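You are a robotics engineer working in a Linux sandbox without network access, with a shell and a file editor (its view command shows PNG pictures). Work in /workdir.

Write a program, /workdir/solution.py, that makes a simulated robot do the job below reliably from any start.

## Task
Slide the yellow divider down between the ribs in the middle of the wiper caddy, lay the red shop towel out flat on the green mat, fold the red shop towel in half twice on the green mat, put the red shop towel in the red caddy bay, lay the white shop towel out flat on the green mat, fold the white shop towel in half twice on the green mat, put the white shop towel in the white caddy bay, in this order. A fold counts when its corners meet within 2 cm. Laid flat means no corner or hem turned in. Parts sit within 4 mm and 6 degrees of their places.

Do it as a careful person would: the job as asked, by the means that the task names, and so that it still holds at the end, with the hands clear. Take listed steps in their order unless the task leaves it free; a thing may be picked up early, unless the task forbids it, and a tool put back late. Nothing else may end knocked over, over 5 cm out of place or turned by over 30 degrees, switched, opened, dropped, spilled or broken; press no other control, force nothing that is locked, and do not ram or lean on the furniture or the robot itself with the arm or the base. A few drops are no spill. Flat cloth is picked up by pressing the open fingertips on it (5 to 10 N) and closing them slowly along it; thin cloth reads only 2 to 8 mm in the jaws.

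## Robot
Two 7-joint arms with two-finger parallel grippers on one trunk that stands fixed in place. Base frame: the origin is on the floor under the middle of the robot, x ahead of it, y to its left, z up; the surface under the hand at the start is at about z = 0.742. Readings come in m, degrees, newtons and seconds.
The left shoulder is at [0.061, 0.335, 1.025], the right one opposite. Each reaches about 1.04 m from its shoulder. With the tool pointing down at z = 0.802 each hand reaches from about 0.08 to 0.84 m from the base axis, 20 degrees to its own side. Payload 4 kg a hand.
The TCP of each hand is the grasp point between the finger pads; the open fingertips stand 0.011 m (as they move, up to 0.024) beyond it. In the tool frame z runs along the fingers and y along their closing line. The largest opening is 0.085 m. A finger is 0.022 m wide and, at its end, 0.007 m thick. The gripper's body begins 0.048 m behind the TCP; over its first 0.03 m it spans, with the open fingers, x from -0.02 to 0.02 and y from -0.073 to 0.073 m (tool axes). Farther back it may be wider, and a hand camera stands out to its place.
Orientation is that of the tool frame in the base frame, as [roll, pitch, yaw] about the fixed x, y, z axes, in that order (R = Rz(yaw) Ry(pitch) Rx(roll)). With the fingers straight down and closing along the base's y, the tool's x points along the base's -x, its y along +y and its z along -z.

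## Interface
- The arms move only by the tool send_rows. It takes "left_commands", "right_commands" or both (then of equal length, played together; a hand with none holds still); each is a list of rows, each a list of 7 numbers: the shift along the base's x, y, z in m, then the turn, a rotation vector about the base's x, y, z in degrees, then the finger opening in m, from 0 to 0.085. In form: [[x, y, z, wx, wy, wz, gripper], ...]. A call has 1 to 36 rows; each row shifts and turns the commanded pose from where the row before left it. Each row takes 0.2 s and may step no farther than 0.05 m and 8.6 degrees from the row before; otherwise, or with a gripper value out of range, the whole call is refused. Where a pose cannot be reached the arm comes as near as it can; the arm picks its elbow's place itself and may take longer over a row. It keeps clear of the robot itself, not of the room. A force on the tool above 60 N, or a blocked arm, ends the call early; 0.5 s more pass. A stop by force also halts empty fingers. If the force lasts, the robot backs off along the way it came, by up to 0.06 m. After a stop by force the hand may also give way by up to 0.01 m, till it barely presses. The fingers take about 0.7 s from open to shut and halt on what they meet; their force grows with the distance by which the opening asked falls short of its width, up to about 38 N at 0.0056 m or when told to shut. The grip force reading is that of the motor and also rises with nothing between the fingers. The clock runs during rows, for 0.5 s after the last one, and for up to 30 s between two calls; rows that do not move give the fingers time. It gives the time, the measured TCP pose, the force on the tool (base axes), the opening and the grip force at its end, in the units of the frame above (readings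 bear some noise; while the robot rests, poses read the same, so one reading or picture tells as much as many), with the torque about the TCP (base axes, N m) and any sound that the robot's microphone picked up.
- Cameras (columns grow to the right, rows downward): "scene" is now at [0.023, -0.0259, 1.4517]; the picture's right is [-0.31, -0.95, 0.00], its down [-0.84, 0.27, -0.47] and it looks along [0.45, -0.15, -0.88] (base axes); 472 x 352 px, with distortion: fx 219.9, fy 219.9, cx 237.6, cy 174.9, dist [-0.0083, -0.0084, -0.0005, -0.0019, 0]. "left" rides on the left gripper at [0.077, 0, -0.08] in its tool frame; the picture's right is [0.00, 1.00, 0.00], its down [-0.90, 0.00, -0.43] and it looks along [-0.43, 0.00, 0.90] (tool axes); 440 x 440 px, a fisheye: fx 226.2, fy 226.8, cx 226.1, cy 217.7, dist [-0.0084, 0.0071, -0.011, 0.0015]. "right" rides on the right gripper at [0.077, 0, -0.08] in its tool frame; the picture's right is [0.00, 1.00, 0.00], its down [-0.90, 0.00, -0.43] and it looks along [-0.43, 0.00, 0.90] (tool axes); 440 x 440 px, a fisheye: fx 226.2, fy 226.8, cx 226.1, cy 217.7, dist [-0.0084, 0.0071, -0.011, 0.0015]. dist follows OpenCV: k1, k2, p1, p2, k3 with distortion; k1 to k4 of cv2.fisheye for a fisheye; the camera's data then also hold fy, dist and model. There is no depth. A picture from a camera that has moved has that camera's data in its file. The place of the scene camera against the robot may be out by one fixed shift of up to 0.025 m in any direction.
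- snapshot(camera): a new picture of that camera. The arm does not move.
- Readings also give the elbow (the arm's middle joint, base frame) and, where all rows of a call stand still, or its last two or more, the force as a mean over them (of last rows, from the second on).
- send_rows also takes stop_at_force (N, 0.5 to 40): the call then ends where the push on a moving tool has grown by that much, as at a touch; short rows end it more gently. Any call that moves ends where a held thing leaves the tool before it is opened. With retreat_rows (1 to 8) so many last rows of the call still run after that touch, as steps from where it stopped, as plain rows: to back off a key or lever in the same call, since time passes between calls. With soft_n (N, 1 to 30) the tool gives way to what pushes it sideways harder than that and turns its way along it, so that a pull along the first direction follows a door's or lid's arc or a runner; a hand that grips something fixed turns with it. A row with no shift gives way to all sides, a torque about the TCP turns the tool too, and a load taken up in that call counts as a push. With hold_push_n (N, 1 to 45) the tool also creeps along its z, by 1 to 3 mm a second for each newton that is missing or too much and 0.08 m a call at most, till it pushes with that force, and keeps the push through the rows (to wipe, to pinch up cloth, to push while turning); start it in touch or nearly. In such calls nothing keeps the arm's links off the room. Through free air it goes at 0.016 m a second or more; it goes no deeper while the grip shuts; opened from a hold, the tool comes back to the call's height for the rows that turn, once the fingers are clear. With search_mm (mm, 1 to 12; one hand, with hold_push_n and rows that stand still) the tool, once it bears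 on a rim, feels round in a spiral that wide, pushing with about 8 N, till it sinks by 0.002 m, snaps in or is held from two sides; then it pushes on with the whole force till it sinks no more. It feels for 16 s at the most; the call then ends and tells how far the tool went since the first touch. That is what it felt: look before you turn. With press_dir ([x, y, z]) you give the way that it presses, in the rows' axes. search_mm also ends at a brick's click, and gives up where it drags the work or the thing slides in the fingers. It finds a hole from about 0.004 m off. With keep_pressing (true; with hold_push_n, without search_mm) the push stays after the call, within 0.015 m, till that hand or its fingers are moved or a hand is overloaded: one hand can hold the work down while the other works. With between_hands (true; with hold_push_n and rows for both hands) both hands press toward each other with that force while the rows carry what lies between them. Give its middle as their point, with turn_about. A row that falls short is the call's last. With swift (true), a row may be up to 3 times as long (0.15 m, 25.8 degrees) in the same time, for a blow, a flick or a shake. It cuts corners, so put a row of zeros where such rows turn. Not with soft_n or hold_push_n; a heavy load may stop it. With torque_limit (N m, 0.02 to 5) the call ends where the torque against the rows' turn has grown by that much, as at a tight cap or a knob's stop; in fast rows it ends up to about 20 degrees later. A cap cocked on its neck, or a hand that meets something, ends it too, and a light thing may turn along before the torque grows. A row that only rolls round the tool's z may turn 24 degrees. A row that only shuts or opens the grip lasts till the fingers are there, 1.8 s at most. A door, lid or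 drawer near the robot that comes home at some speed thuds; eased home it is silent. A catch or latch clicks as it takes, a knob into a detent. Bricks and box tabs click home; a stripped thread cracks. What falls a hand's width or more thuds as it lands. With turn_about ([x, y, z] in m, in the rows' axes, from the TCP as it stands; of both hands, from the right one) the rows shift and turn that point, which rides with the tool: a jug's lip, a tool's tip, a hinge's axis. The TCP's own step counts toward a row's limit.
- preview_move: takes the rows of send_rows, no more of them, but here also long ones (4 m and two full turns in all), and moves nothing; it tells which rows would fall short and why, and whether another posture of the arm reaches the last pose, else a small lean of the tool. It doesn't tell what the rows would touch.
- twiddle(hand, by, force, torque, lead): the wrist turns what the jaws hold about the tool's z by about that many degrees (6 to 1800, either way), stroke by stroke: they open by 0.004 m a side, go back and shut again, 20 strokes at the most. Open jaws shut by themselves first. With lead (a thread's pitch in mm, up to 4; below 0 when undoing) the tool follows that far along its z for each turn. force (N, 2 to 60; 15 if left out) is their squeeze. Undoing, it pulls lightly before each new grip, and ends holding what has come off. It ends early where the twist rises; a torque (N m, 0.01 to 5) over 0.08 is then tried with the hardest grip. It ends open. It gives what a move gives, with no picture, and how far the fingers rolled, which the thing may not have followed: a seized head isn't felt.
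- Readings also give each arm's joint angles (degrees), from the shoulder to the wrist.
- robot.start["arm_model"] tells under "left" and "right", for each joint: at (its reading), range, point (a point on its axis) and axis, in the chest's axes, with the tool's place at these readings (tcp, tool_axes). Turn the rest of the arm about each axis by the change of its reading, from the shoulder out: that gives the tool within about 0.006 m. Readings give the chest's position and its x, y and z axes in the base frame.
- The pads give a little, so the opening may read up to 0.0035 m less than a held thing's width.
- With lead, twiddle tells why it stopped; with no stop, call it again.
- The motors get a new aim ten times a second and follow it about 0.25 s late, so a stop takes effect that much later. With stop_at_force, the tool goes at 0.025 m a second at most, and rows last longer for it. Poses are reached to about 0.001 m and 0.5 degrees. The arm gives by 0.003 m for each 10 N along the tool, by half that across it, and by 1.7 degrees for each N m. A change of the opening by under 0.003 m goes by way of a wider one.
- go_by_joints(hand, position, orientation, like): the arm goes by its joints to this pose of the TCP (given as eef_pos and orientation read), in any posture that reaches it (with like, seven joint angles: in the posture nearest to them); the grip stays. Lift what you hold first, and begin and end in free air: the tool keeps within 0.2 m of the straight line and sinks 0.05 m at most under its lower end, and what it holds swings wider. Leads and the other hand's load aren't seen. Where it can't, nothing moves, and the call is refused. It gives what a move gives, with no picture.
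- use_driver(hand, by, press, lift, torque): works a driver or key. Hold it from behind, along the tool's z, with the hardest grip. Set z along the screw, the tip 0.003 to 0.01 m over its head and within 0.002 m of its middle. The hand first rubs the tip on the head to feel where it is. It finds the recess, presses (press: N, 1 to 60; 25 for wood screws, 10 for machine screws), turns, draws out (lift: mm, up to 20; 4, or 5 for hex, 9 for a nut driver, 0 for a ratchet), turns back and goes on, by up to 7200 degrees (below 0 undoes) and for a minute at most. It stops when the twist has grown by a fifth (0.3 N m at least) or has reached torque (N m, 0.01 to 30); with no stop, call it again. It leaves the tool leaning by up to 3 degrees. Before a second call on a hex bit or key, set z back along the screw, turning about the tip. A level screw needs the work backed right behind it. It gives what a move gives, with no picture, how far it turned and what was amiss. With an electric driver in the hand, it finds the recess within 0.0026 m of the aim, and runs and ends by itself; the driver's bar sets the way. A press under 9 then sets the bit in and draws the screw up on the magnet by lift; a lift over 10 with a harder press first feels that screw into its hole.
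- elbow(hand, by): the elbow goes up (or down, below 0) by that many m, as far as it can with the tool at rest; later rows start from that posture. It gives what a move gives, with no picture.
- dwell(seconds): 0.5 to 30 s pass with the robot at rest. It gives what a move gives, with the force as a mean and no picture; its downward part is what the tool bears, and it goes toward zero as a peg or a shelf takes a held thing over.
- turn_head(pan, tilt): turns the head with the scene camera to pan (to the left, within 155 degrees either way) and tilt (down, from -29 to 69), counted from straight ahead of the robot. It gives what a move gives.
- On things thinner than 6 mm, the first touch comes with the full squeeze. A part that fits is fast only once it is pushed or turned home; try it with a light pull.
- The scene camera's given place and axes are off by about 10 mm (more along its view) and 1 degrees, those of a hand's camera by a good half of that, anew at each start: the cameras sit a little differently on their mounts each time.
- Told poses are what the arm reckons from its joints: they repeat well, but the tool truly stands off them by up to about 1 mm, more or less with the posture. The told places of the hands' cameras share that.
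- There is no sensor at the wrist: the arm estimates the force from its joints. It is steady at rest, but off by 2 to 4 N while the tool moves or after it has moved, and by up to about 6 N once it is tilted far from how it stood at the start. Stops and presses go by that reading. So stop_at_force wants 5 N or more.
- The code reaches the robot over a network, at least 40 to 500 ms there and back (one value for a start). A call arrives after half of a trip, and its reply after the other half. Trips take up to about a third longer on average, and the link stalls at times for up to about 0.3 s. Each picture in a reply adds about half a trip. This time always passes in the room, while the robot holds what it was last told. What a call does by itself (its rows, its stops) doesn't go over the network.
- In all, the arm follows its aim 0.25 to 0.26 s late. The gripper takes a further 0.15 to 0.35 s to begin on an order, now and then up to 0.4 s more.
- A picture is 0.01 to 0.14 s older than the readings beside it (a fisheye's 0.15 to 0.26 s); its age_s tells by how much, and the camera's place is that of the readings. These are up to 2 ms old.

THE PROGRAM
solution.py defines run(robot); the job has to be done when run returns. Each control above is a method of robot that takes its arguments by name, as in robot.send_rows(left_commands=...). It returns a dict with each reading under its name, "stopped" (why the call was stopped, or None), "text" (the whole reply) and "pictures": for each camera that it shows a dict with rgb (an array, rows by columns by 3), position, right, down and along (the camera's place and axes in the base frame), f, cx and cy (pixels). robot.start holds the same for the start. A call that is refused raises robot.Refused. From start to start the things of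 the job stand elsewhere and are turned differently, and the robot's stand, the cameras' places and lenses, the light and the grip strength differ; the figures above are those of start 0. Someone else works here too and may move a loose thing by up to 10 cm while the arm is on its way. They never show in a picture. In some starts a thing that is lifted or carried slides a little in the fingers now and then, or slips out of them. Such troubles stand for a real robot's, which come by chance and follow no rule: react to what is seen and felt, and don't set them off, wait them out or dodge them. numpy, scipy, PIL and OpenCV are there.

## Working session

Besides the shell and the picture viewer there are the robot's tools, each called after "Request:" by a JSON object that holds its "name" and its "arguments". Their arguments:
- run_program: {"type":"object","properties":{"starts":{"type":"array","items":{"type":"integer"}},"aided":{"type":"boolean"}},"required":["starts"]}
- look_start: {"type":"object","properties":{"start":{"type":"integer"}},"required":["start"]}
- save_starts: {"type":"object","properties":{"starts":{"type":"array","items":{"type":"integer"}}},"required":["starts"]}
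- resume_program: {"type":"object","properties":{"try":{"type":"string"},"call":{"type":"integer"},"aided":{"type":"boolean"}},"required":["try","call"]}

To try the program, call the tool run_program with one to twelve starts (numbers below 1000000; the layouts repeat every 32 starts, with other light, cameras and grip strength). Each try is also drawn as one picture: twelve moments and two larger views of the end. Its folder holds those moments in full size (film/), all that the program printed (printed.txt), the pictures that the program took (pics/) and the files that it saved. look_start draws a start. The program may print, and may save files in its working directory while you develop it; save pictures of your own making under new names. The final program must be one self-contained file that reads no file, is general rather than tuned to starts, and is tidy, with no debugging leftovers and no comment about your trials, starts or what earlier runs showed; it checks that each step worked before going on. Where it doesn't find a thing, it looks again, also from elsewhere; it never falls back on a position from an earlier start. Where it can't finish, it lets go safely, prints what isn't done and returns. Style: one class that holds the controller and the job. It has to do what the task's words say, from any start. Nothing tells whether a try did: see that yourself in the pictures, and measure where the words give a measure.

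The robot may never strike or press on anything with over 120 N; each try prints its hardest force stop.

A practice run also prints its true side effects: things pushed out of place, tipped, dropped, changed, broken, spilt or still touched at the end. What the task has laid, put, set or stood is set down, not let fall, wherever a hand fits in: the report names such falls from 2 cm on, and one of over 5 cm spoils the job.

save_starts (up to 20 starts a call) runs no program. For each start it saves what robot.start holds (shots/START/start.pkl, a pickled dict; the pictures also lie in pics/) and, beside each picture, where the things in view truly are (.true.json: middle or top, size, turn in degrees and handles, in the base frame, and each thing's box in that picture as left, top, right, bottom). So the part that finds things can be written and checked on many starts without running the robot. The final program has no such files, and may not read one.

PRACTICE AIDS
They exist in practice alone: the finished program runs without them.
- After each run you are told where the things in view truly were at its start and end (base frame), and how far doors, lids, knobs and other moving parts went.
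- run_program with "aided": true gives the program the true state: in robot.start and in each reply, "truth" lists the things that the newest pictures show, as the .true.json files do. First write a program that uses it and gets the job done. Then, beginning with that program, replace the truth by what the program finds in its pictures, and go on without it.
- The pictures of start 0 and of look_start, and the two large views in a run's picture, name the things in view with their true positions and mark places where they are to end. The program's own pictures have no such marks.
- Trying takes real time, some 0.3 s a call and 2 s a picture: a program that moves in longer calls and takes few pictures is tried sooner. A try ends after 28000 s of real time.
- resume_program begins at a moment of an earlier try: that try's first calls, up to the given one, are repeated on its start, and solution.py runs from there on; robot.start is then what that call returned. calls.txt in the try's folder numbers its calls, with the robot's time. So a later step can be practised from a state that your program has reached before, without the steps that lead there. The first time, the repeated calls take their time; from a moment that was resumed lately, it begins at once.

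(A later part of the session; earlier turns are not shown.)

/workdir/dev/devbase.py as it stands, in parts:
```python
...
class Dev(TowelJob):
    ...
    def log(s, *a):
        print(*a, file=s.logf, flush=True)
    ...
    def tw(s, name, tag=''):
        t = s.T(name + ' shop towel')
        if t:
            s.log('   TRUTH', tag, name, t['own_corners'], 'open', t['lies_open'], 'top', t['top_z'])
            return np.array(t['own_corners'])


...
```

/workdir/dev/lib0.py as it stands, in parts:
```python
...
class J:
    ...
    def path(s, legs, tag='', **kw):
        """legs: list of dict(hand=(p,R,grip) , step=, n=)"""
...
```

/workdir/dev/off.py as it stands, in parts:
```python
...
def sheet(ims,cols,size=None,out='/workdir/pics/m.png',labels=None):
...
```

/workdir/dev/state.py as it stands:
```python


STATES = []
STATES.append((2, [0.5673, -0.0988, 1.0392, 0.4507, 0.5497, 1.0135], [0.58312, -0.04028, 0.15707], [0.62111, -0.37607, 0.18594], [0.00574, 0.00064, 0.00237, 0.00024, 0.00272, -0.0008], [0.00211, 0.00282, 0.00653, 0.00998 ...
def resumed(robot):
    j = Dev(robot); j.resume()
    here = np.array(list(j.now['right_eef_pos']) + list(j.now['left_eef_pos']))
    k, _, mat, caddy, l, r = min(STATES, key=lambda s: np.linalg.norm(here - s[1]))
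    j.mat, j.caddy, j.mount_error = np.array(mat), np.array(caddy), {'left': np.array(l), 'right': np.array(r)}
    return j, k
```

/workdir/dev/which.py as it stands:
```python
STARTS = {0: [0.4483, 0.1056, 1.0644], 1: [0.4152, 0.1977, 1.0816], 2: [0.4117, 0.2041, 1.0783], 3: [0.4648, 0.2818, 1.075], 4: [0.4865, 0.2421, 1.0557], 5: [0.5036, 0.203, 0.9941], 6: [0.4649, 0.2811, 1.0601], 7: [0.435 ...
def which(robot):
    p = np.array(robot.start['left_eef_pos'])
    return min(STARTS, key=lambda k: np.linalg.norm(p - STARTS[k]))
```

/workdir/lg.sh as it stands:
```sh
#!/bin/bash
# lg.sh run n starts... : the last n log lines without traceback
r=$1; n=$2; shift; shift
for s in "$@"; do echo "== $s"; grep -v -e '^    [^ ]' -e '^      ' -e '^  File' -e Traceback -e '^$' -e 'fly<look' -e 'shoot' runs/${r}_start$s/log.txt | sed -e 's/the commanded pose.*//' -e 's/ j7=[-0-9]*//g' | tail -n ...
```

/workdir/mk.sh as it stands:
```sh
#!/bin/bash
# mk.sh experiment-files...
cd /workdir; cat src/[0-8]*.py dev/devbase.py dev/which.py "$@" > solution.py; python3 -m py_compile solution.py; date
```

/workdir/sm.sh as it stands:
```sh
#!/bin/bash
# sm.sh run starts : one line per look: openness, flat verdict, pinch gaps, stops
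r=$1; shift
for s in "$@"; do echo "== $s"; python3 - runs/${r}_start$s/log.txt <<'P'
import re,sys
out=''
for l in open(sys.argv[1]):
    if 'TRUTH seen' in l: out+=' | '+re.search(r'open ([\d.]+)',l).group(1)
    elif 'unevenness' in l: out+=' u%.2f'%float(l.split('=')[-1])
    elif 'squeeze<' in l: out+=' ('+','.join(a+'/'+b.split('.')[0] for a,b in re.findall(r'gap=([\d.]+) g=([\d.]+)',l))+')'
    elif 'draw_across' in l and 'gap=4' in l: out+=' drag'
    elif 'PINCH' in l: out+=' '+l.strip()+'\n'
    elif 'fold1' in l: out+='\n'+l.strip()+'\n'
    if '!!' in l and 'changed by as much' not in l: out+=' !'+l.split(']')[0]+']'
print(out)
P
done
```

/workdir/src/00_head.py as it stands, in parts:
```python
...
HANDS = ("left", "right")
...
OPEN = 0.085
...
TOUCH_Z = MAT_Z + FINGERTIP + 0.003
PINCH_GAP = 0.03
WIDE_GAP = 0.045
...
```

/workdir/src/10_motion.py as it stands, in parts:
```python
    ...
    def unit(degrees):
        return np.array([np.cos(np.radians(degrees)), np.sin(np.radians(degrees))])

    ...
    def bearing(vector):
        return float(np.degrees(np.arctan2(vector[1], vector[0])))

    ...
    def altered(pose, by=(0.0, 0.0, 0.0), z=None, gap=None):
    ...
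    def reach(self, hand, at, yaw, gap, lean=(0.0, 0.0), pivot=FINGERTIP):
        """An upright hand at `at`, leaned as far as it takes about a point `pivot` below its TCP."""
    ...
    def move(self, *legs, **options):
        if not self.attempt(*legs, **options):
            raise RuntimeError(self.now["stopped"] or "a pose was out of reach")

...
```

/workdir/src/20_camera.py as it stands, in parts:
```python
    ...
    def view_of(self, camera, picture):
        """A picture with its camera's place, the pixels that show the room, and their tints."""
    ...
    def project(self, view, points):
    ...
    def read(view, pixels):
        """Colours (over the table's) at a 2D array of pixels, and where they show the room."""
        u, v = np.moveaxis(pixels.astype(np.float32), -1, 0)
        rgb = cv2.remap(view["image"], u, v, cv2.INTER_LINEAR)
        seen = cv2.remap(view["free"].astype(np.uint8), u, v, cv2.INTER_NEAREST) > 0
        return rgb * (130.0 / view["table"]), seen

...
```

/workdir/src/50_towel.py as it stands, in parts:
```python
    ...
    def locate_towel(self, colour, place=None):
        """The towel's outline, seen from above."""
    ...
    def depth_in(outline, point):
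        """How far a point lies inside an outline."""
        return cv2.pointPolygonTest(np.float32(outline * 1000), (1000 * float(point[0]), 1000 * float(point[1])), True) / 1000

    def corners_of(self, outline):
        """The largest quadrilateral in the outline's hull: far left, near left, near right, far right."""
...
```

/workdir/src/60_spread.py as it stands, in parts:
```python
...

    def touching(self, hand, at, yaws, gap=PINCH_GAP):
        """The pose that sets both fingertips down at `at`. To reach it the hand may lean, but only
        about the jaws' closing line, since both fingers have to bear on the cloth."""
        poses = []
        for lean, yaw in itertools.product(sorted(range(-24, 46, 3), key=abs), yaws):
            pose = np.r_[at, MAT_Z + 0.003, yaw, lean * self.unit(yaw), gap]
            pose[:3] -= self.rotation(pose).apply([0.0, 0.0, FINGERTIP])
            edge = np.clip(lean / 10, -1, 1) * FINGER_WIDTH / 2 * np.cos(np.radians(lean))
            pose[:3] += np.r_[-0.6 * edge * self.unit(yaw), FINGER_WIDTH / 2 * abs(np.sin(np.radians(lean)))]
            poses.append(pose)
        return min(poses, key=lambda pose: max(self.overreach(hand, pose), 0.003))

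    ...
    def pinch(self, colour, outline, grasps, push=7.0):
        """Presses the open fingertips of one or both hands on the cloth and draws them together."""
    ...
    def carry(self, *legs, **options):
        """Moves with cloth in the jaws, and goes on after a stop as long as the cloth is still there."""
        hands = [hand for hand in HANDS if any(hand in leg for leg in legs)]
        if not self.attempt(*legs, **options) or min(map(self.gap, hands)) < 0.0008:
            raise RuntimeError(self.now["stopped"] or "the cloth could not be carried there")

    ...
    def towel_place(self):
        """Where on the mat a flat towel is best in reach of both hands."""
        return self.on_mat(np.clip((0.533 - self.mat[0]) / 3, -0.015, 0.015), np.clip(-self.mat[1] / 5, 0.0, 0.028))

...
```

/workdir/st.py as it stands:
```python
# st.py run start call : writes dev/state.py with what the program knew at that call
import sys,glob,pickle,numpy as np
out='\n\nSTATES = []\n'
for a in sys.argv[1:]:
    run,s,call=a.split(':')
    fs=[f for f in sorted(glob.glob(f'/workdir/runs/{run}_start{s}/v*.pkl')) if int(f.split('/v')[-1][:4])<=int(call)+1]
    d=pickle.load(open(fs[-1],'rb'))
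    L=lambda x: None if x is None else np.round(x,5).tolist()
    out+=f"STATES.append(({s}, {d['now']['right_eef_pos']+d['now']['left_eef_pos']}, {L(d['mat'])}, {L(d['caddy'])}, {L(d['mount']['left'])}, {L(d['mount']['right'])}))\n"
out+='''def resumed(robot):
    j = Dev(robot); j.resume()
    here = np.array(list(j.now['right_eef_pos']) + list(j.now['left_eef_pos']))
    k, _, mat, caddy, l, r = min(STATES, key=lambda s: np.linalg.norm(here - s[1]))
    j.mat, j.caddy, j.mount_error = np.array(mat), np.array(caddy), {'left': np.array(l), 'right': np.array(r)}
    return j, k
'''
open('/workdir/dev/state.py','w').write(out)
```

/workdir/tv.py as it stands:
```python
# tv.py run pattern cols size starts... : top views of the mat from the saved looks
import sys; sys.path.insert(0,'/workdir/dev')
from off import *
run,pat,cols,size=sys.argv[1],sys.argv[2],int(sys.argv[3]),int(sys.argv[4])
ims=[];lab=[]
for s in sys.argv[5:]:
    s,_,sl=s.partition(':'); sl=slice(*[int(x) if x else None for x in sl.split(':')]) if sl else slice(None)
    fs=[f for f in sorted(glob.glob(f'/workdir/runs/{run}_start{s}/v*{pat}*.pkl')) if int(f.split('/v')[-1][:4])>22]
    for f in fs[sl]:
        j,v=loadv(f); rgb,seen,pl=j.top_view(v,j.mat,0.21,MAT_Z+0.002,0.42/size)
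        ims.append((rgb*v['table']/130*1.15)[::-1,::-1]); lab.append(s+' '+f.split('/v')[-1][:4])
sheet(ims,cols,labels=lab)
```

Request:
{"name": "run_program", "arguments": {"starts": [0,1,2,3,6,8,9,15,18,23], "aided": true}}

```text
start 0: the program ran to its end; ended at 444 s after 162 calls; force stops 0; side effects: shop wiper is still touched; picture: runs/017_start0/film.png
truly, at the start (base frame, m): yellow divider middle [0.709, -0.208, 0.774], turned -84.0 degrees; red shop towel middle [0.43, 0.181, 0.754], its own corners [[0.352, 0.239, 0.746], [0.381, 0.156, 0.766], [0.532, 0.128, 0.741], [0.481, 0.27, 0.741]], 28% lying open; green mat top [0.483, -0.14, 0.742], turned -90.0 degrees; red caddy bay top [0.62, -0.475, 0.744], turned -90.0 degrees; white shop towel middle [0.657, 0.178, 0.751], its own corners [[0.567, 0.087, 0.741], [0.718, 0.078, 0.741], [0.767, 0.245, 0.741], [0.629, 0.257, 0.759]], 33% lying open; white caddy bay top [0.42, -0.475, 0.744], turned -90.0 degrees; wiper caddy middle [0.52, -0.475, 0.762], turned -90.0 degrees; divider rest middle [0.709, -0.208, 0.751], turned -84.0 degrees
truly, at the end (base frame, m): yellow divider middle [0.709, -0.208, 0.774], turned -84.0 degrees; red shop towel middle [0.547, -0.061, 0.755], its own corners [[0.52, -0.034, 0.769], [0.524, -0.114, 0.746], [0.567, 0.019, 0.761], [0.596, 0.0, 0.743]], 26% lying open; green mat top [0.483, -0.14, 0.742], turned -90.0 degrees; red caddy bay top [0.62, -0.475, 0.744], turned -90.0 degrees; white shop towel middle [0.656, 0.175, 0.751], its own corners [[0.59, 0.056, 0.743], [0.718, 0.078, 0.741], [0.767, 0.245, 0.741], [0.628, 0.254, 0.76]], 36% lying open; divider rest middle [0.709, -0.208, 0.751], turned -84.0 degrees
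Spreading the red towel again: a pinch on the red towel caught nothing

start 1: the program ran to its end; ended at 486 s after 187 calls; force stops 0; side effects: none; picture: runs/017_start1/film.png
truly, at the start (base frame, m): yellow divider middle [0.764, -0.128, 0.774], turned -91.0 degrees; red shop towel middle [0.404, 0.232, 0.754], its own corners [[0.333, 0.3, 0.747], [0.352, 0.215, 0.766], [0.497, 0.167, 0.741], [0.465, 0.313, 0.741]], 27% lying open; green mat top [0.483, -0.09, 0.742], turned -90.0 degrees; red caddy bay top [0.62, -0.425, 0.744], turned -90.0 degrees; white shop towel middle [0.653, 0.291, 0.751], its own corners [[0.562, 0.201, 0.741], [0.713, 0.191, 0.741], [0.751, 0.347, 0.741], [0.627, 0.369, 0.76]], 33% lying open; white caddy bay top [0.42, -0.425, 0.744], turned -90.0 degrees; wiper caddy middle [0.52, -0.425, 0.762], turned -90.0 degrees; divider rest middle [0.764, -0.128, 0.751], turned -91.0 degrees
truly, at the end (base frame, m): yellow divider middle [0.764, -0.128, 0.774], turned -91.0 degrees; red shop towel middle [0.405, 0.231, 0.753], its own corners [[0.334, 0.3, 0.747], [0.353, 0.215, 0.766], [0.488, 0.143, 0.741], [0.466, 0.314, 0.741]], 28% lying open; green mat top [0.483, -0.09, 0.742], turned -90.0 degrees; red caddy bay top [0.62, -0.425, 0.744], turned -90.0 degrees; white shop towel middle [0.514, -0.069, 0.745], its own corners [[0.37, -0.229, 0.744], [0.646, -0.19, 0.745], [0.626, 0.078, 0.743], [0.408, 0.037, 0.743]], 85% lying open; white caddy bay top [0.42, -0.425, 0.744], turned -90.0 degrees; divider rest middle [0.764, -0.128, 0.751], turned -91.0 degrees; wiper caddy middle [0.52, -0.425, 0.762], turned -90.0 degrees
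Spreading the white towel again: a pinch on the white towel caught nothing

start 2: the program ran to its end; ended at 484 s after 184 calls; force stops 0; side effects: none; picture: runs/017_start2/film.png
truly, at the start (base frame, m): yellow divider middle [0.848, -0.038, 0.774], turned -89.0 degrees; red shop towel middle [0.525, 0.362, 0.754], its own corners [[0.45, 0.425, 0.747], [0.475, 0.34, 0.766], [0.622, 0.301, 0.741], [0.58, 0.447, 0.741]], 27% lying open; green mat top [0.583, -0.04, 0.742], turned -90.0 degrees; red caddy bay top [0.72, -0.375, 0.744], turned -90.0 degrees; white shop towel middle [0.758, 0.326, 0.751], its own corners [[0.697, 0.214, 0.742], [0.844, 0.247, 0.741], [0.828, 0.402, 0.74], [0.708, 0.394, 0.759]], 33% lying open; white caddy bay top [0.52, -0.375, 0.744], turned -90.0 degrees; wiper caddy middle [0.62, -0.375, 0.762], turned -90.0 degrees
truly, at the end (base frame, m): yellow divider middle [0.848, -0.038, 0.774], turned -89.0 degrees; red shop towel middle [0.503, -0.046, 0.748], its own corners [[0.437, -0.218, 0.766], [0.628, -0.064, 0.743], [0.439, 0.138, 0.75], [0.613, -0.041, 0.745]], 48% lying open; green mat top [0.583, -0.04, 0.742], turned -90.0 degrees; red caddy bay top [0.72, -0.375, 0.744], turned -90.0 degrees; white shop towel middle [0.757, 0.325, 0.751], its own corners [[0.701, 0.207, 0.741], [0.844, 0.247, 0.741], [0.828, 0.402, 0.74], [0.703, 0.393, 0.761]], 34% lying open; white caddy bay top [0.52, -0.375, 0.744], turned -90.0 degrees; wiper caddy middle [0.62, -0.375, 0.762], turned -90.0 degrees; divider rest middle [0.848, -0.038, 0.751], turned -89.0 degrees
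Spreading the red towel again: the cloth could not be carried there
Spreading the red towel again: a pinch on the red towel caught nothing

start 3: the program ran to its end; ended at 501 s after 177 calls; force stops 0; side effects: none; picture: runs/017_start3/film.png
truly, at the start (base frame, m): yellow divider middle [0.84, -0.081, 0.774], turned -69.0 degrees; red shop towel middle [0.538, 0.328, 0.754], its own corners [[0.468, 0.396, 0.746], [0.486, 0.31, 0.767], [0.632, 0.263, 0.741], [0.599, 0.41, 0.741]], 27% lying open; green mat top [0.583, -0.04, 0.742], turned -90.0 degrees; red caddy bay top [0.72, -0.375, 0.744], turned -90.0 degrees; white shop towel middle [0.779, 0.315, 0.751], its own corners [[0.72, 0.202, 0.741], [0.866, 0.238, 0.741], [0.857, 0.402, 0.741], [0.728, 0.383, 0.76]], 33% lying open; white caddy bay top [0.52, -0.375, 0.744], turned -90.0 degrees; wiper caddy middle [0.62, -0.375, 0.762], turned -90.0 degrees
truly, at the end (base frame, m): yellow divider middle [0.84, -0.081, 0.774], turned -69.0 degrees; red shop towel middle [0.539, 0.328, 0.753], its own corners [[0.468, 0.396, 0.746], [0.486, 0.31, 0.767], [0.625, 0.246, 0.741], [0.599, 0.41, 0.741]], 28% lying open; green mat top [0.583, -0.04, 0.742], turned -90.0 degrees; red caddy bay top [0.72, -0.375, 0.744], turned -90.0 degrees; white shop towel middle [0.48, -0.04, 0.748], its own corners [[0.423, -0.171, 0.743], [0.457, -0.16, 0.745], [0.414, 0.055, 0.743], [0.418, 0.087, 0.744]], 40% lying open; white caddy bay top [0.52, -0.375, 0.744], turned -90.0 degrees; wiper caddy middle [0.62, -0.375, 0.762], turned -90.0 degrees
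Spreading the white towel again: a pinch on the white towel caught nothing

start 6: the program ran to its end; ended at 444 s after 158 calls; force stops 0; side effects: none; picture: runs/017_start6/film.png
truly, at the start (base frame, m): yellow divider middle [0.821, -0.046, 0.774], turned -90.0 degrees; red shop towel middle [0.474, 0.388, 0.754], its own corners [[0.406, 0.459, 0.746], [0.421, 0.371, 0.767], [0.564, 0.318, 0.741], [0.539, 0.466, 0.741]], 28% lying open; green mat top [0.582, 0.01, 0.742], turned -90.0 degrees; red caddy bay top [0.72, -0.325, 0.744], turned -90.0 degrees; white shop towel middle [0.75, 0.337, 0.751], its own corners [[0.651, 0.256, 0.742], [0.799, 0.232, 0.741], [0.852, 0.384, 0.741], [0.729, 0.419, 0.759]], 33% lying open; white caddy bay top [0.52, -0.325, 0.744], turned -90.0 degrees
truly, at the end (base frame, m): yellow divider middle [0.821, -0.046, 0.774], turned -90.0 degrees; red shop towel middle [0.486, 0.018, 0.747], its own corners [[0.43, 0.139, 0.743], [0.422, -0.121, 0.746], [0.402, -0.084, 0.751], [0.469, 0.136, 0.748]], 43% lying open; green mat top [0.582, 0.01, 0.742], turned -90.0 degrees; red caddy bay top [0.72, -0.325, 0.744], turned -90.0 degrees; white shop towel middle [0.75, 0.337, 0.751], its own corners [[0.651, 0.256, 0.742], [0.799, 0.232, 0.741], [0.852, 0.384, 0.741], [0.729, 0.419, 0.759]], 33% lying open; white caddy bay top [0.52, -0.325, 0.744], turned -90.0 degrees; wiper caddy middle [0.62, -0.325, 0.762], turned -90.0 degrees; divider rest middle [0.821, -0.046, 0.751], turned -90.0 degrees
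Spreading the red towel again: a pinch on the red towel caught nothing
Spreading the red towel again: a pinch on the red towel caught nothing

start 8: the program ran to its end; ended at 490 s after 165 calls; force stops 0; side effects: shop wiper is still touched; picture: runs/017_start8/film.png
truly, at the start (base frame, m): yellow divider middle [0.854, -0.209, 0.774], turned -92.0 degrees; red shop towel middle [0.518, 0.114, 0.754], its own corners [[0.467, 0.198, 0.747], [0.463, 0.11, 0.767], [0.59, 0.025, 0.741], [0.598, 0.176, 0.741]], 28% lying open; green mat top [0.583, -0.19, 0.742], turned -90.0 degrees; red caddy bay top [0.72, -0.525, 0.744], turned -90.0 degrees; white shop towel middle [0.782, 0.15, 0.751], its own corners [[0.675, 0.08, 0.741], [0.819, 0.039, 0.741], [0.889, 0.185, 0.741], [0.771, 0.233, 0.76]], 33% lying open; white caddy bay top [0.52, -0.525, 0.744], turned -90.0 degrees; wiper caddy middle [0.62, -0.525, 0.762], turned -90.0 degrees; divider rest middle [0.854, -0.209, 0.751], turned -92.0 degrees
truly, at the end (base frame, m): yellow divider middle [0.854, -0.209, 0.774], turned -92.0 degrees; red shop towel middle [0.623, -0.197, 0.752], its own corners [[0.552, -0.104, 0.744], [0.695, -0.263, 0.781], [0.671, -0.194, 0.744], [0.626, -0.059, 0.743]], 35% lying open; green mat top [0.583, -0.19, 0.742], turned -90.0 degrees; red caddy bay top [0.72, -0.525, 0.744], turned -90.0 degrees; white shop towel middle [0.782, 0.15, 0.751], its own corners [[0.675, 0.08, 0.741], [0.819, 0.039, 0.741], [0.889, 0.185, 0.741], [0.771, 0.233, 0.76]], 33% lying open; white caddy bay top [0.52, -0.525, 0.744], turned -90.0 degrees; divider rest middle [0.854, -0.209, 0.751], turned -92.0 degrees; wiper caddy middle [0.62, -0.525, 0.762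], turned -90.0 degrees
Spreading the red towel again: a pinch on the red towel caught nothing
Spreading the red towel again: a pinch on the red towel caught nothing

start 9: the program ran to its end; ended at 630 s after 188 calls; force stops 0; side effects: none; picture: runs/017_start9/film.png
truly, at the start (base frame, m): yellow divider middle [0.777, -0.09, 0.774], turned -87.0 degrees; red shop towel middle [0.486, 0.334, 0.754], its own corners [[0.401, 0.383, 0.747], [0.44, 0.304, 0.767], [0.593, 0.293, 0.741], [0.527, 0.427, 0.741]], 27% lying open; green mat top [0.533, -0.04, 0.742], turned -90.0 degrees; red caddy bay top [0.67, -0.375, 0.744], turned -90.0 degrees; white shop towel middle [0.725, 0.263, 0.751], its own corners [[0.642, 0.167, 0.741], [0.793, 0.169, 0.741], [0.83, 0.339, 0.741], [0.692, 0.339, 0.76]], 33% lying open; white caddy bay top [0.47, -0.375, 0.744], turned -90.0 degrees; wiper caddy middle [0.57, -0.375, 0.762], turned -90.0 degrees
truly, at the end (base frame, m): yellow divider middle [0.777, -0.09, 0.774], turned -87.0 degrees; red shop towel middle [0.486, 0.334, 0.754], its own corners [[0.401, 0.383, 0.747], [0.44, 0.304, 0.767], [0.593, 0.293, 0.741], [0.527, 0.427, 0.741]], 27% lying open; green mat top [0.533, -0.04, 0.742], turned -90.0 degrees; red caddy bay top [0.67, -0.375, 0.744], turned -90.0 degrees; white shop towel middle [0.512, -0.033, 0.747], its own corners [[0.427, -0.151, 0.744], [0.452, -0.164, 0.743], [0.425, 0.066, 0.75], [0.44, 0.085, 0.744]], 47% lying open; white caddy bay top [0.47, -0.375, 0.744], turned -90.0 degrees; divider rest middle [0.777, -0.09, 0.751], turned -87.0 degrees; wiper caddy middle [0.57, -0.375, 0.762], turned -90.0 degrees

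start 15: the program ran to its end; ended at 463 s after 176 calls; force stops 0; side effects: none; picture: runs/017_start15/film.png
truly, at the start (base frame, m): yellow divider middle [0.788, -0.224, 0.774], turned -115.0 degrees; red shop towel middle [0.486, 0.179, 0.754], its own corners [[0.413, 0.244, 0.747], [0.435, 0.159, 0.767], [0.582, 0.117, 0.741], [0.544, 0.263, 0.741]], 27% lying open; green mat top [0.533, -0.14, 0.742], turned -90.0 degrees; red caddy bay top [0.67, -0.475, 0.744], turned -90.0 degrees; white shop towel middle [0.759, 0.221, 0.751], its own corners [[0.714, 0.101, 0.742], [0.855, 0.154, 0.741], [0.826, 0.315, 0.741], [0.701, 0.283, 0.76]], 34% lying open; white caddy bay top [0.47, -0.475, 0.744], turned -90.0 degrees; wiper caddy middle [0.57, -0.475, 0.762], turned -90.0 degrees; divider rest middle [0.788, -0.224, 0.751], turned -115.0 degrees
truly, at the end (base frame, m): yellow divider middle [0.788, -0.224, 0.774], turned -115.0 degrees; red shop towel middle [0.486, 0.177, 0.753], its own corners [[0.413, 0.244, 0.747], [0.435, 0.159, 0.767], [0.563, 0.09, 0.741], [0.544, 0.263, 0.741]], 27% lying open; green mat top [0.533, -0.14, 0.742], turned -90.0 degrees; red caddy bay top [0.67, -0.475, 0.744], turned -90.0 degrees; white shop towel middle [0.545, -0.127, 0.744], its own corners [[0.419, -0.295, 0.743], [0.682, -0.241, 0.744], [0.671, 0.034, 0.746], [0.391, -0.002, 0.745]], 92% lying open; white caddy bay top [0.47, -0.475, 0.744], turned -90.0 degrees; divider rest middle [0.788, -0.224, 0.751], turned -115.0 degrees; wiper caddy middle [0.57, -0.475, 0.762], turned -90.0 degrees
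Spreading the white towel again: a pinch on the white towel caught nothing
Spreading the white towel again: stopped in row 5 (right hand): the held thing left the tool; the commanded pose is now the measured one

start 18: the program ran to its end; ended at 492 s after 190 calls; force stops 0; side effects: none; picture: runs/017_start18/film.png
truly, at the start (base frame, m): yellow divider middle [0.799, -0.27, 0.774], turned -96.0 degrees; red shop towel middle [0.477, 0.166, 0.754], its own corners [[0.423, 0.249, 0.747], [0.422, 0.16, 0.767], [0.553, 0.081, 0.741], [0.555, 0.232, 0.741]], 27% lying open; green mat top [0.533, -0.19, 0.742], turned -90.0 degrees; red caddy bay top [0.67, -0.525, 0.744], turned -90.0 degrees; white shop towel middle [0.716, 0.172, 0.751], its own corners [[0.666, 0.054, 0.742], [0.808, 0.1, 0.741], [0.796, 0.272, 0.741], [0.66, 0.238, 0.759]], 33% lying open; white caddy bay top [0.47, -0.525, 0.744], turned -90.0 degrees; wiper caddy middle [0.57, -0.525, 0.762], turned -90.0 degrees
truly, at the end (base frame, m): yellow divider middle [0.799, -0.27, 0.774], turned -96.0 degrees; red shop towel middle [0.422, -0.213, 0.747], its own corners [[0.334, -0.086, 0.75], [0.369, -0.083, 0.746], [0.36, -0.347, 0.745], [0.39, -0.294, 0.749]], 45% lying open; green mat top [0.533, -0.19, 0.742], turned -90.0 degrees; white shop towel middle [0.715, 0.17, 0.75], its own corners [[0.661, 0.048, 0.741], [0.808, 0.1, 0.741], [0.796, 0.272, 0.741], [0.661, 0.236, 0.759]], 35% lying open; white caddy bay top [0.47, -0.525, 0.744], turned -90.0 degrees; wiper caddy middle [0.57, -0.525, 0.762], turned -90.0 degrees
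Spreading the red towel again: a pinch on the red towel caught nothing
Spreading the red towel again: stopped in row 1 (right hand): the held thing left the tool; the commanded pose is now the measured one

start 23: the program ran to its end; ended at 256 s after 89 calls; force stops 0; side effects: none; picture: runs/017_start23/film.png
truly, at the start (base frame, m): yellow divider middle [0.757, -0.262, 0.774], turned -88.0 degrees; red shop towel middle [0.445, 0.104, 0.754], its own corners [[0.377, 0.175, 0.748], [0.392, 0.089, 0.767], [0.535, 0.034, 0.741], [0.509, 0.183, 0.741]], 27% lying open; green mat top [0.483, -0.19, 0.742], turned -90.0 degrees; red caddy bay top [0.62, -0.525, 0.744], turned -90.0 degrees; white shop towel middle [0.675, 0.201, 0.751], its own corners [[0.592, 0.104, 0.741], [0.742, 0.106, 0.741], [0.775, 0.268, 0.741], [0.641, 0.278, 0.76]], 33% lying open; white caddy bay top [0.42, -0.525, 0.744], turned -90.0 degrees; wiper caddy middle [0.52, -0.525, 0.762], turned -90.0 degrees; divider rest middle [0.757, -0.262, 0.751], turned -88.0 degrees
truly, at the end (base frame, m): yellow divider middle [0.757, -0.262, 0.774], turned -88.0 degrees; red shop towel middle [0.444, 0.098, 0.753], its own corners [[0.378, 0.177, 0.745], [0.392, 0.089, 0.767], [0.507, -0.016, 0.743], [0.515, 0.173, 0.741]], 31% lying open; green mat top [0.483, -0.19, 0.742], turned -90.0 degrees; red caddy bay top [0.62, -0.525, 0.744], turned -90.0 degrees; white shop towel middle [0.41, -0.182, 0.747], its own corners [[0.364, -0.323, 0.743], [0.402, -0.308, 0.745], [0.355, -0.064, 0.755], [0.338, -0.068, 0.746]], 41% lying open; white caddy bay top [0.42, -0.525, 0.744], turned -90.0 degrees; wiper caddy middle [0.52, -0.525, 0.762], turned -90.0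 degrees; divider rest middle [0.757, -0.262, 0.751], turned -88.0 degrees
```

```bash
cd /workdir; ./sm.sh 017 0 1 2 3 6 8 9 15 18 23 | cut -c1-520; ./lg.sh 017 2 0 8
```

```text
== 0
 | 0.28 u22.55 (2.1/37) drag | 0.57 u8.85 (1.8/38,0.0/30) | 0.57 u8.85 (3.8/4) (2.4/38) drag | 0.45 u11.03 (3.2/15) drag | 0.43 u11.51 (2.4/37) drag | 0.42 u11.58 (3.2/15) drag | 0.41 u12.43 (3.2/37) drag | 0.35 u13.30 (4.6/1) ![94] (2.8/37) drag | 0.37 u12.55 (2.4/13) drag | 0.37 u12.86 (3.2/37) drag | 0.26 u16.16 (2.1/37) drag | 0.24 u16.67 (3.5/37) drag | 0.25 u16.34 (3.2/37) drag | 0.25 u16.21 (3.8/37) drag
== 1
 | 0.33 u28.91 (1.7/43) drag | 0.69 u5.90 (1.7/44,2.0/43) | 0.93 u2.39 (7.6/24,1.7/44) | 0.97 u1.04 (1.7/43,1.7/43) | 0.91 u2.54 (1.7/44,1.7/43) | 0.94 u1.21 (1.7/43,1.7/43) | 0.88 u2.37 (1.7/43,1.7/44) | 0.96 u1.41 (1.7/43,1.7/44) | 0.92 u4.58 (1.7/43,2.0/43) | 0.83 u5.32 (1.7/43,2.0/43) | 0.87 u3.33 (2.0/43,1.7/43) | 0.87 u3.42 (1.7/43,0.7/43) | 0.89 u2.01 (1.7/43,1.7/44) | 0.68 u6.08 (3.3/5,1.7/43) (1.7/43)
== 2
 | 0.27 u30.37 (10.8/41) drag | 0.58 u8.75 (1.6/41,2.0/35) | 0.81 u3.77 (2.0/26,1.6/41) | 0.94 u2.29 (2.0/41,1.3/42) | 0.97 u1.10 (1.6/41,1.6/41) drag | 0.39 u12.31 (10.1/41) drag | 0.27 u15.87 (7.6/31,3.6/7) (2.3/42) | 0.45 u14.12 (3.6/0,16.7/0) ![107] (0.0/34,2.9/13) | 0.47 u13.83 (1.6/41) drag | 0.3 u14.92 (1.6/41,1.6/41) | 0.42 u12.38 (2.0/41,2.3/41) | 0.43 u11.67 (1.6/41,2.0/41) | 0.47 u10.73 (2.0/42,4.0/10) (2.3/42) | 0.47 u10.89 (1.6/42,2.9/5) (2.3/41)
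== 3
 | 0.33 u26.46 (6.4/18) drag | 0.75 u4.66 (1.6/44,1.6/44) | 0.95 u1.38 (1.6/44,1.6/44) | 0.94 u2.86 (0.0/36,1.6/44) | 0.96 u1.72 (2.0/44,1.6/45) | 0.92 u1.67 (1.6/44,1.6/45) | 0.94 u1.52 (1.6/44,1.6/45) | 0.95 u1.34 (1.6/44,1.6/45) | 0.98 u1.05 (1.6/45,2.0/44) | 0.45
TRUTH fold1 white [[0.433, -0.186, 0.743], [0.475, -0.179, 0.745], [0.427, 0.104, 0.749], [0.43, 0.104, 0.745]] open 0.45 top 0.761
 (2.0/45) PINCH 0.045 15 0 gap 2.0 moved [ 6. 32. 30.  3.]
 | 0.45 (4.0/12) (2.4/45) PINCH 0.045 7 0 gap 2.4 moved [ 4. 13. 44.  4.]
 | 0.45 (3.2/44) PINCH 0.075 12 0 gap 3.2 moved [45. 51. 45. 22.]
 | 0.42 (2.7/45) PINCH 0.045 3.5 0 gap 2.7 moved [ 9. 11. 33.  8.]
 | 0.4
== 6
 | 0.28 u27.85 (2.3/22) drag | 0.58 u8.19 (2.3/7,2.0/19) (2.0/22) | 0.85 u3.10 (8.6/11,9.0/14) (1.6/0) (0.0/17) | 0.86 u2.86 (2.0/22,2.0/23) | 0.93 u1.90 (1.6/22,1.6/22) | 0.94 u1.44 (0.0/18,2.3/4) (2.0/22) | 0.92 u2.62 (1.6/22,1.6/22) | 0.99 u0.75 (2.0/23,1.6/22) | 0.44
TRUTH fold1 red [[0.446, 0.161, 0.743], [0.445, -0.136, 0.743], [0.467, -0.134, 0.751], [0.475, 0.157, 0.747]] open 0.44 top 0.764
 (7.4/21) PINCH 0.045 12 25 gap 7.4 moved [28. 22. 30. 34.]
 | 0.42 (3.5/22) PINCH 0.045 3.5 0 gap 3.5 moved [21. 25. 35. 20.]
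 | 0.44 (3.9/23) PINCH 0.075 12 0 gap 3.9 moved [26. 37. 45. 27.]
 | 0.42 (3.9/5) (2.3/22) PINCH 0.045 7 0 gap 2.3 moved [ 0.  7. 57.  1.]
 | 0.43
== 8
 | 0.28 u20.71 (2.9/26) drag | 0.56 u8.35 (1.6/25,2.6/5) (1.9/25) | 0.93 u1.88 (2.9/5,8.3/12) (1.6/24,4.8/17) | 0.98 u1.30 (1.6/25,1.6/25) | 0.96 u2.14 (6.1/13,1.9/25) | 0.94 u3.02 (0.0/20,1.6/25) | 0.95 u2.40 (0.0/21,0.6/25) | 0.94 u1.86 (1.9/26) drag | 0.41 u11.82 (3.2/25) drag | 0.32 u14.20 (3.2/4) (1.9/25) drag | 0.26 u16.38 (1.9/25) drag | 0.32 u13.96 (1.6/26) drag | 0.23 u16.75 (7.0/8) (3.5/25) drag | 0.32 u14.46 (6.1/7) (3.2/15) drag
== 9
 | 0.33 u20.62 (4.0/4) (1.9/26) drag | 0.82 u3.45 (1.9/26,2.9/26) | 0.95 u1.34 (8.4/27,1.9/26) | 0.97 u1.08 (3.6/9,1.9/27) (1.9/21) | 0.93 u2.72 (1.9/26,3.2/10) (1.9/27) | 0.92 u2.29 (1.9/26,1.9/26) | 0.92 u1.77 (2.9/5,4.0/7) (1.9/23,1.9/15) | 0.94 u1.79 (7.6/12,2.9/3) (1.6/26,1.9/26) | 0.92 u2.66 (1.9/27,3.6/8) (1.6/24) | 0.97 u1.16 (1.9/26,1.9/26) | 0.51
TRUTH fold1 white [[0.464, -0.196, 0.743], [0.469, -0.181, 0.743], [0.466, 0.113, 0.749], [0.461, 0.099, 0.747]] open 0.51 top 0.755
 (1.9/27) PINCH 0.045 3.5 0 gap 1.9 moved [35.  5.  5. 29.]
 | 0.51 (6.7/9) (2.9/8) (2.4/26) PINCH 0.045 12 25 gap 2.4 moved [14. 16. 35. 35.]
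 | 0.49 (3.2/27) PINCH 0.045 28 0 gap 3.2 moved [41. 24. 20. 20.]
 | 0.48 (1.9/27) PINCH 0.045 15 0 gap 1.9 moved [ 3.  4. 34. 39.]
 | 0.47
== 15
 | 0.34 u27.10 (1.5/39) drag | 0.66 u6.69 (1.5/40,2.0/40) | 0.92 u2.47 (1.5/40,1.5/39) | 0.94 u2.53 (1.5/40,1.5/40) | 0.89 u2.27 (0.0/31,1.5/33) | 0.87 u3.23 (1.5/39,2.0/40) | 0.88 u2.47 (1.5/39,1.5/40) | 0.9 u2.87 (1.5/39,1.5/40) | 0.9 u2.04 (2.0/39,1.5/39) | 0.92 u2.16 (1.5/39,1.5/39) | 0.92 u1.78 (2.0/40,1.5/40) | 0.89 u2.45 (1.5/39,1.5/39) | 0.89 u2.47 (1.5/39,7.6/19) ![163] | 0.92 u2.55 (1.5/39,1.5/39)
== 18
 | 0.27 u25.83 (3.2/13) drag | 0.62 u10.58 (1.6/35,6.8/19) | 0.73 u8.96 (1.6/35,0.0/28) | 0.73 u8.95 (2.0/35,1.3/22) ![57] drag | 0.43 u13.60 (1.6/34,2.0/34) | 0.53 u14.62 (1.6/34,3.2/4) (2.0/35) | 0.49 u16.32 (2.0/34) drag | 0.5 u12.66 (1.6/29,2.0/31) | 0.88 u2.46 (1.6/34,1.3/34) | 0.96 u1.36 (1.6/34,2.0/35) | 0.48
TRUTH fold1 red [[0.364, -0.042, 0.754], [0.387, -0.046, 0.747], [0.351, -0.331, 0.744], [0.391, -0.304, 0.763]] open 0.48 top 0.764
 (2.3/34) PINCH 0.045 12 25 gap 2.3 moved [51. 39. 15. 27.]
 | 0.46 (1.6/34) PINCH 0.045 3.5 0 gap 1.6 moved [47.  4.  1.  7.]
 | 0.48 (6.5/3) (3.6/10) (3.2/34) PINCH 0.075 12 0 gap 3.2 moved [17. 18. 44. 38.]
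 | 0.46 (2.3/34) PINCH 0.045 7 0 gap 2.3 moved [ 5.  1. 27. 35.]
 | 0.45
== 23
 | 0.33 u29.53 (2.0/30) drag | 0.7 u5.84 (1.5/30,1.5/30) | 0.97 u1.28 (8.0/21,1.5/25) | 0.92 u2.45 (8.4/21,2.0/31) | 0.96 u0.96 (8.4/21,2.0/31) | 0.45
TRUTH fold1 white [[0.366, -0.323, 0.743], [0.377, -0.319, 0.766], [0.359, -0.034, 0.754], [0.356, -0.034, 0.748]] open 0.45 top 0.766
 (3.6/11) (3.2/31) PINCH 0.075 12 0 gap 3.2 moved [23. 60. 39. 32.]
 ![89]
== 0
[162] t=443.9 draw_across<drag | r3 [0.5712, 0.0046, 0.7736] F=[-1.3, 0.2, 1.0] gap=45.1 g=0.0
RuntimeError: the red towel could not be laid flat
== 8
[165] t=490.4 draw_across<drag | l3 [0.6359, -0.2702, 0.7734] F=[0.7, 0.2, -1.7] gap=44.8 g=0.0
RuntimeError: the red towel could not be laid flat
```

```bash
cd /workdir && python3 tv.py 017 right_look 9 170 15:0:9 3:0:10 9:0:12 6:1:10 0:0:5
```

```text
(no output)
```

View /workdir/pics/m.png

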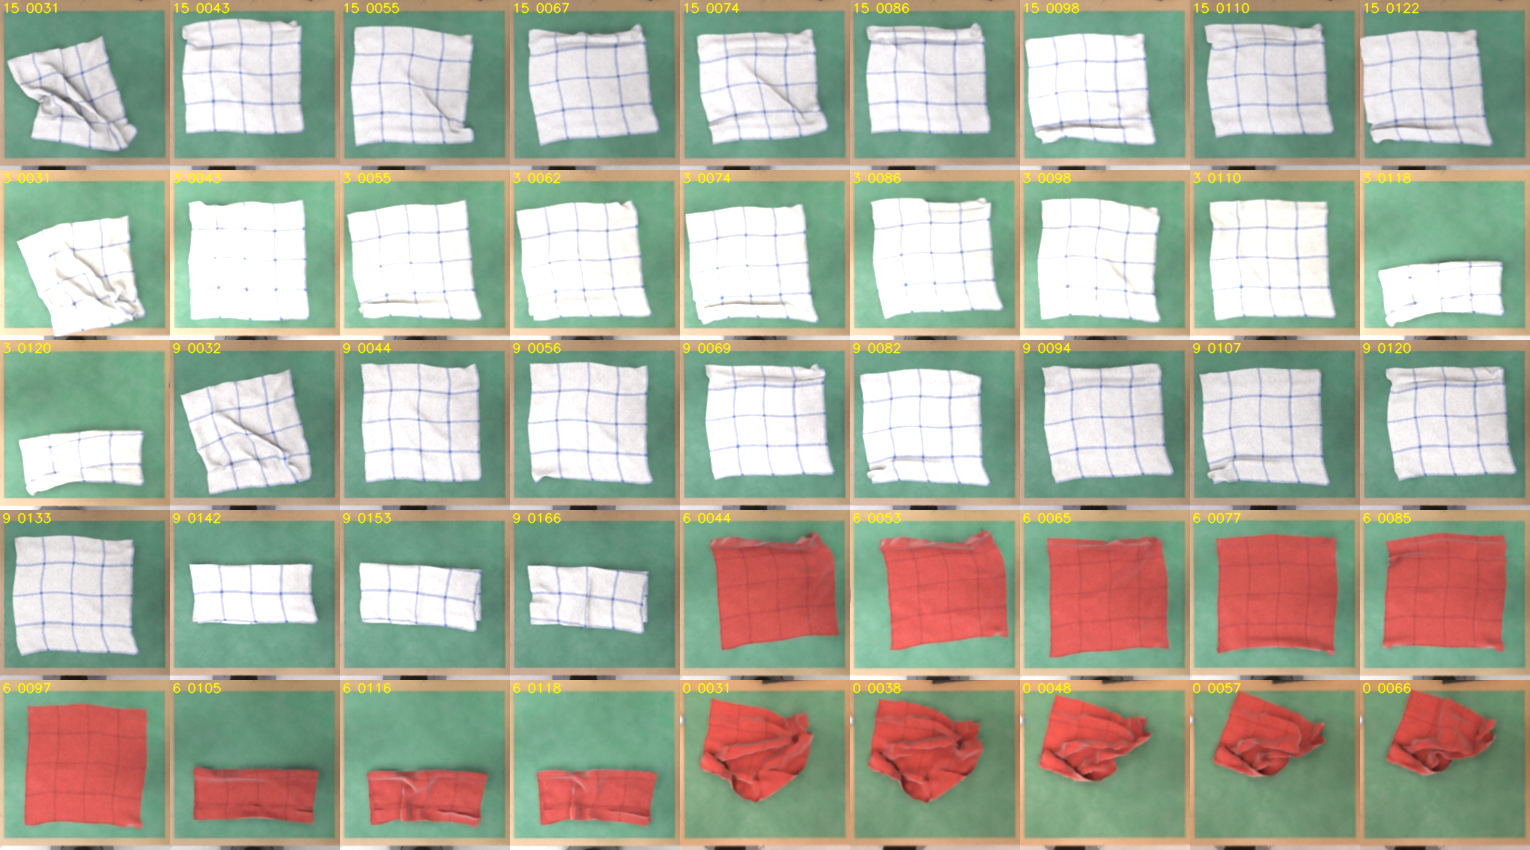

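```bash
cd /workdir && cat > /tmp/a.py <<'E'
import sys; sys.path.insert(0,'/workdir/dev')
from off import *
fs=[f for s in (3,6,9,18,23) for f in sorted(glob.glob(f'/workdir/runs/017_start{s}/s[0-9]*.png'))]
sheet([cv2.imread(f)[20:330,20:420,::-1] for f in fs],4,330,labels=[f.split('start')[-1][:-4] for f in fs])
E
python3 /tmp/a.py
```

```text
(no output)
```

View /workdir/pics/m.png

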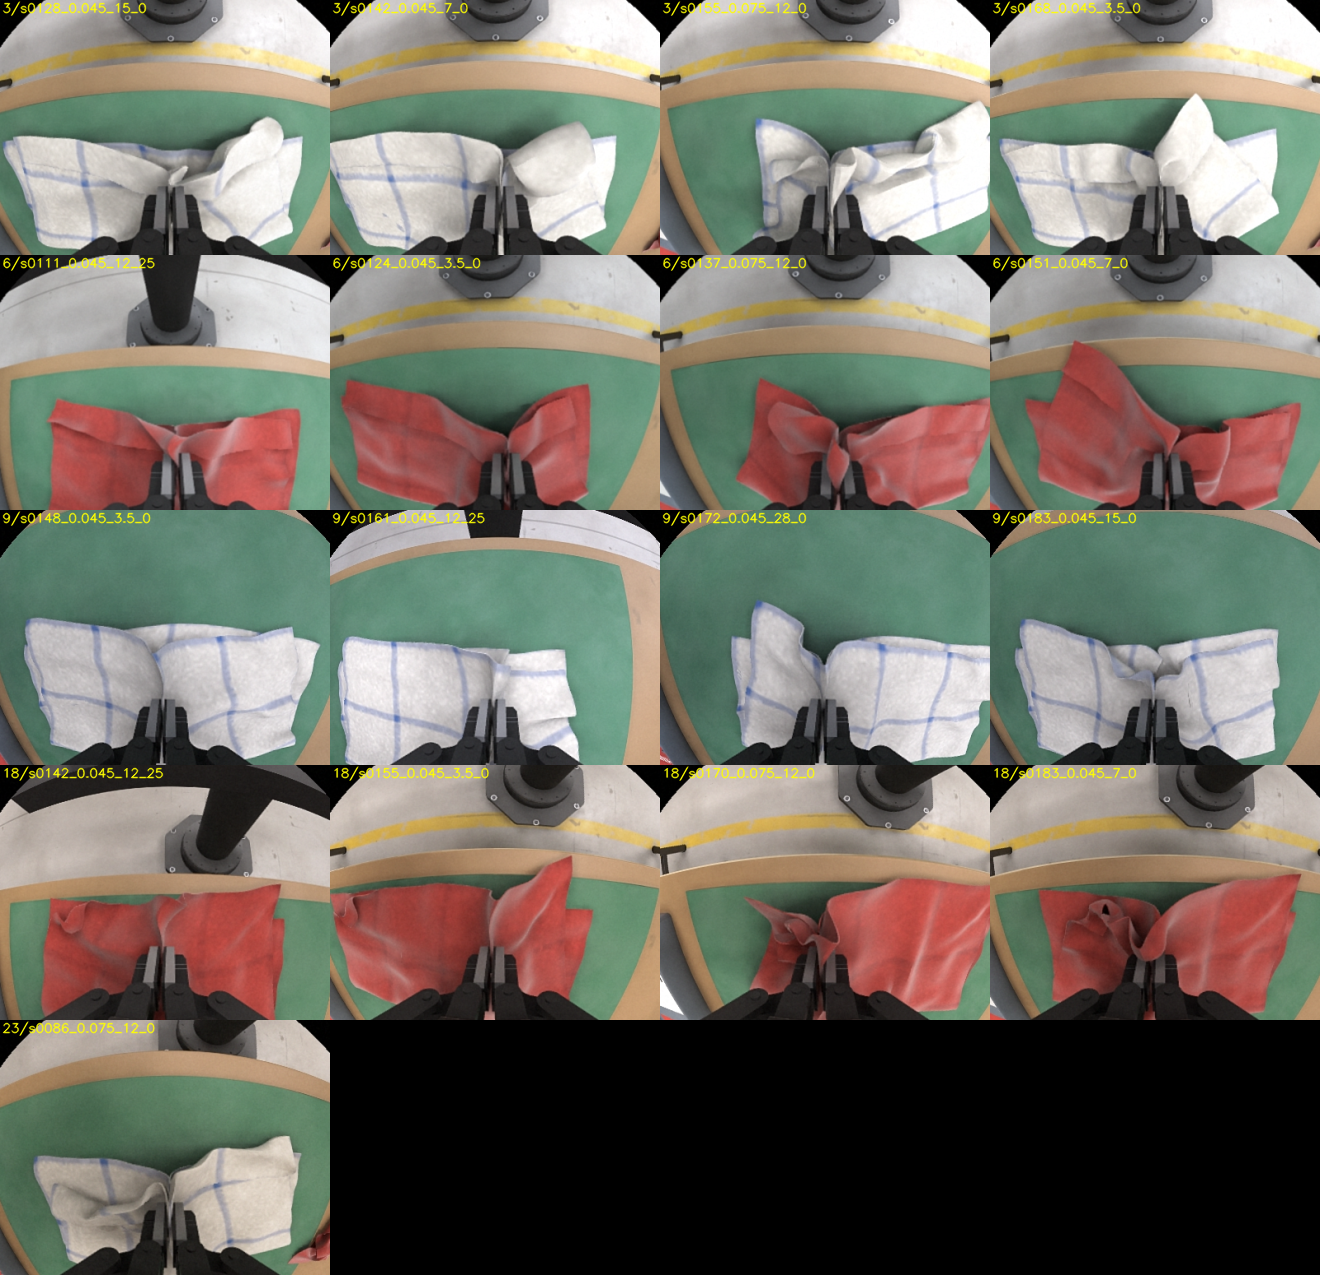

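```bash
cd /workdir && sed -i 's/^PINCH_GAP = 0.03$/PINCH_GAP = 0.045/' src/00_head.py && python3 - <<'E'
p='src/60_spread.py'; s=open(p).read()
s=s.replace("def touching(self, hand, at, yaws, gap=PINCH_GAP):","def touching(self, hand, at, yaws, gap=PINCH_GAP, liked=0):")
s=s.replace("sorted(range(-24, 46, 3), key=abs), yaws)","sorted(range(-24, 46, 3), key=lambda lean: abs(lean - liked)), yaws)")
open(p,'w').write(s)
E
python3 st.py 015:23:164 015:4:79 017:9:142; cat > dev/e11.py <<'E'


def snap(j, cam, tag):
    v = j.robot.snapshot(camera=cam)['pictures'][cam]
    im = v['rgb']
    if cam == 'scene':
        u, w = j.project(j.view_of(cam, v), np.r_[j.aim['right'][:2], 0.79]).astype(int)
        im = cv2.resize(im[max(w - 55, 0):w + 55, max(u - 55, 0):u + 55], (440, 440), interpolation=cv2.INTER_CUBIC)
    cv2.imwrite(f's{j.robot.n:04d}_{tag}.png', im[:, :, ::-1])
def two_hand(j, colour, o, gap, push):
    c = j.corners_of(o)
    ends = {'left': (c[1] + c[2]) / 2, 'right': (c[0] + c[3]) / 2}
    along = j.bearing(ends['right'] - ends['left'])
    yaws = {'left': along, 'right': along - 180}
    at = {h: ends[h] + (0.014 - j.depth_in(o, ends[h])) * j.unit(yaws[h]) for h in HANDS}
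    grasps = {h: j.touching(h, at[h], [yaws[h]], gap, -9) for h in HANDS}
    j.log(grasps)
    j.pinch(colour, o, grasps, push)
    snap(j, 'left', 'pinched'); snap(j, 'right', 'pinched'); j.tw(colour, 'pinched')
    def P(left, z, g=0.0):
        return {h: j.altered(grasps[h], by=[0, left, z], gap=g) for h in HANDS}
    j.carry({**P(0, 0.07), 'step': 0.02}, {**P(0.09, 0.15), 'step': 0.02}, {'rows': 3})
    snap(j, 'left', 'hang'); snap(j, 'scene', 'hang'); j.tw(colour, 'hang')
    j.carry({**P(0.08, 0.12), 'step': 0.02}, {**P(-0.03, 0.03), 'step': 0.02}, {**P(-0.05, 0.006), 'step': 0.01})
    snap(j, 'left', 'down'); j.tw(colour, 'down')
    j.move({**P(-0.05, 0.008, 0.022), 'rows': 3, 'ramp': True}, {**P(-0.11, 0.01, 0.022), 'step': 0.01}, {**P(-0.11, 0.06, 0.022), 'step': 0.02})
def one_hand(j, colour, o, gap, push):
    c = j.corners_of(o)
    grasp = j.touching('right', c.mean(axis=0), [j.bearing(c[0] + c[1] - c[2] - c[3]) - 90], gap)
    j.pinch(colour, o, {'right': grasp}, push)
    snap(j, 'right', 'pinched'); j.tw(colour, 'pinched')
    def P(left, z, g=0.0):
        return {'right': j.altered(grasp, by=[0, left, z], gap=g)}
    j.carry({**P(0, 0.07), 'step': 0.02}, {**P(0.09, 0.16), 'step': 0.02}, {'left': j.reach('left', [grasp[0], grasp[1] + 0.36, 0.9], 270, OPEN, lean=(0, 25))})
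    snap(j, 'right', 'hang'); snap(j, 'left', 'hang'); snap(j, 'scene', 'hang'); j.tw(colour, 'hang')
    j.carry({**P(0.08, 0.12), 'step': 0.02}, {**P(-0.03, 0.03), 'step': 0.02}, {**P(-0.05, 0.006), 'step': 0.01})
    snap(j, 'right', 'down'); j.tw(colour, 'down')
    j.move({**P(-0.05, 0.008, 0.022), 'rows': 3, 'ramp': True}, {**P(-0.11, 0.01, 0.022), 'step': 0.01}, {**P(-0.11, 0.06, 0.022), 'step': 0.02})
def run(robot):
    alt = 'left_eef_pos' in robot.start
    j, k = resumed(robot)
    colour = ('red', 'white')[k % 2]
    try:
        o = j.locate_towel(colour, j.towel_place())
        (two_hand if alt else one_hand)(j, colour, o, 0.07, 15)
        o = j.locate_towel(colour, j.towel_place()); snap(j, 'right', 'end')
    except Exception:
        j.log(traceback.format_exc())
E
./mk.sh dev/state.py dev/e11.py
```

```text
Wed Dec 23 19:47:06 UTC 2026
```

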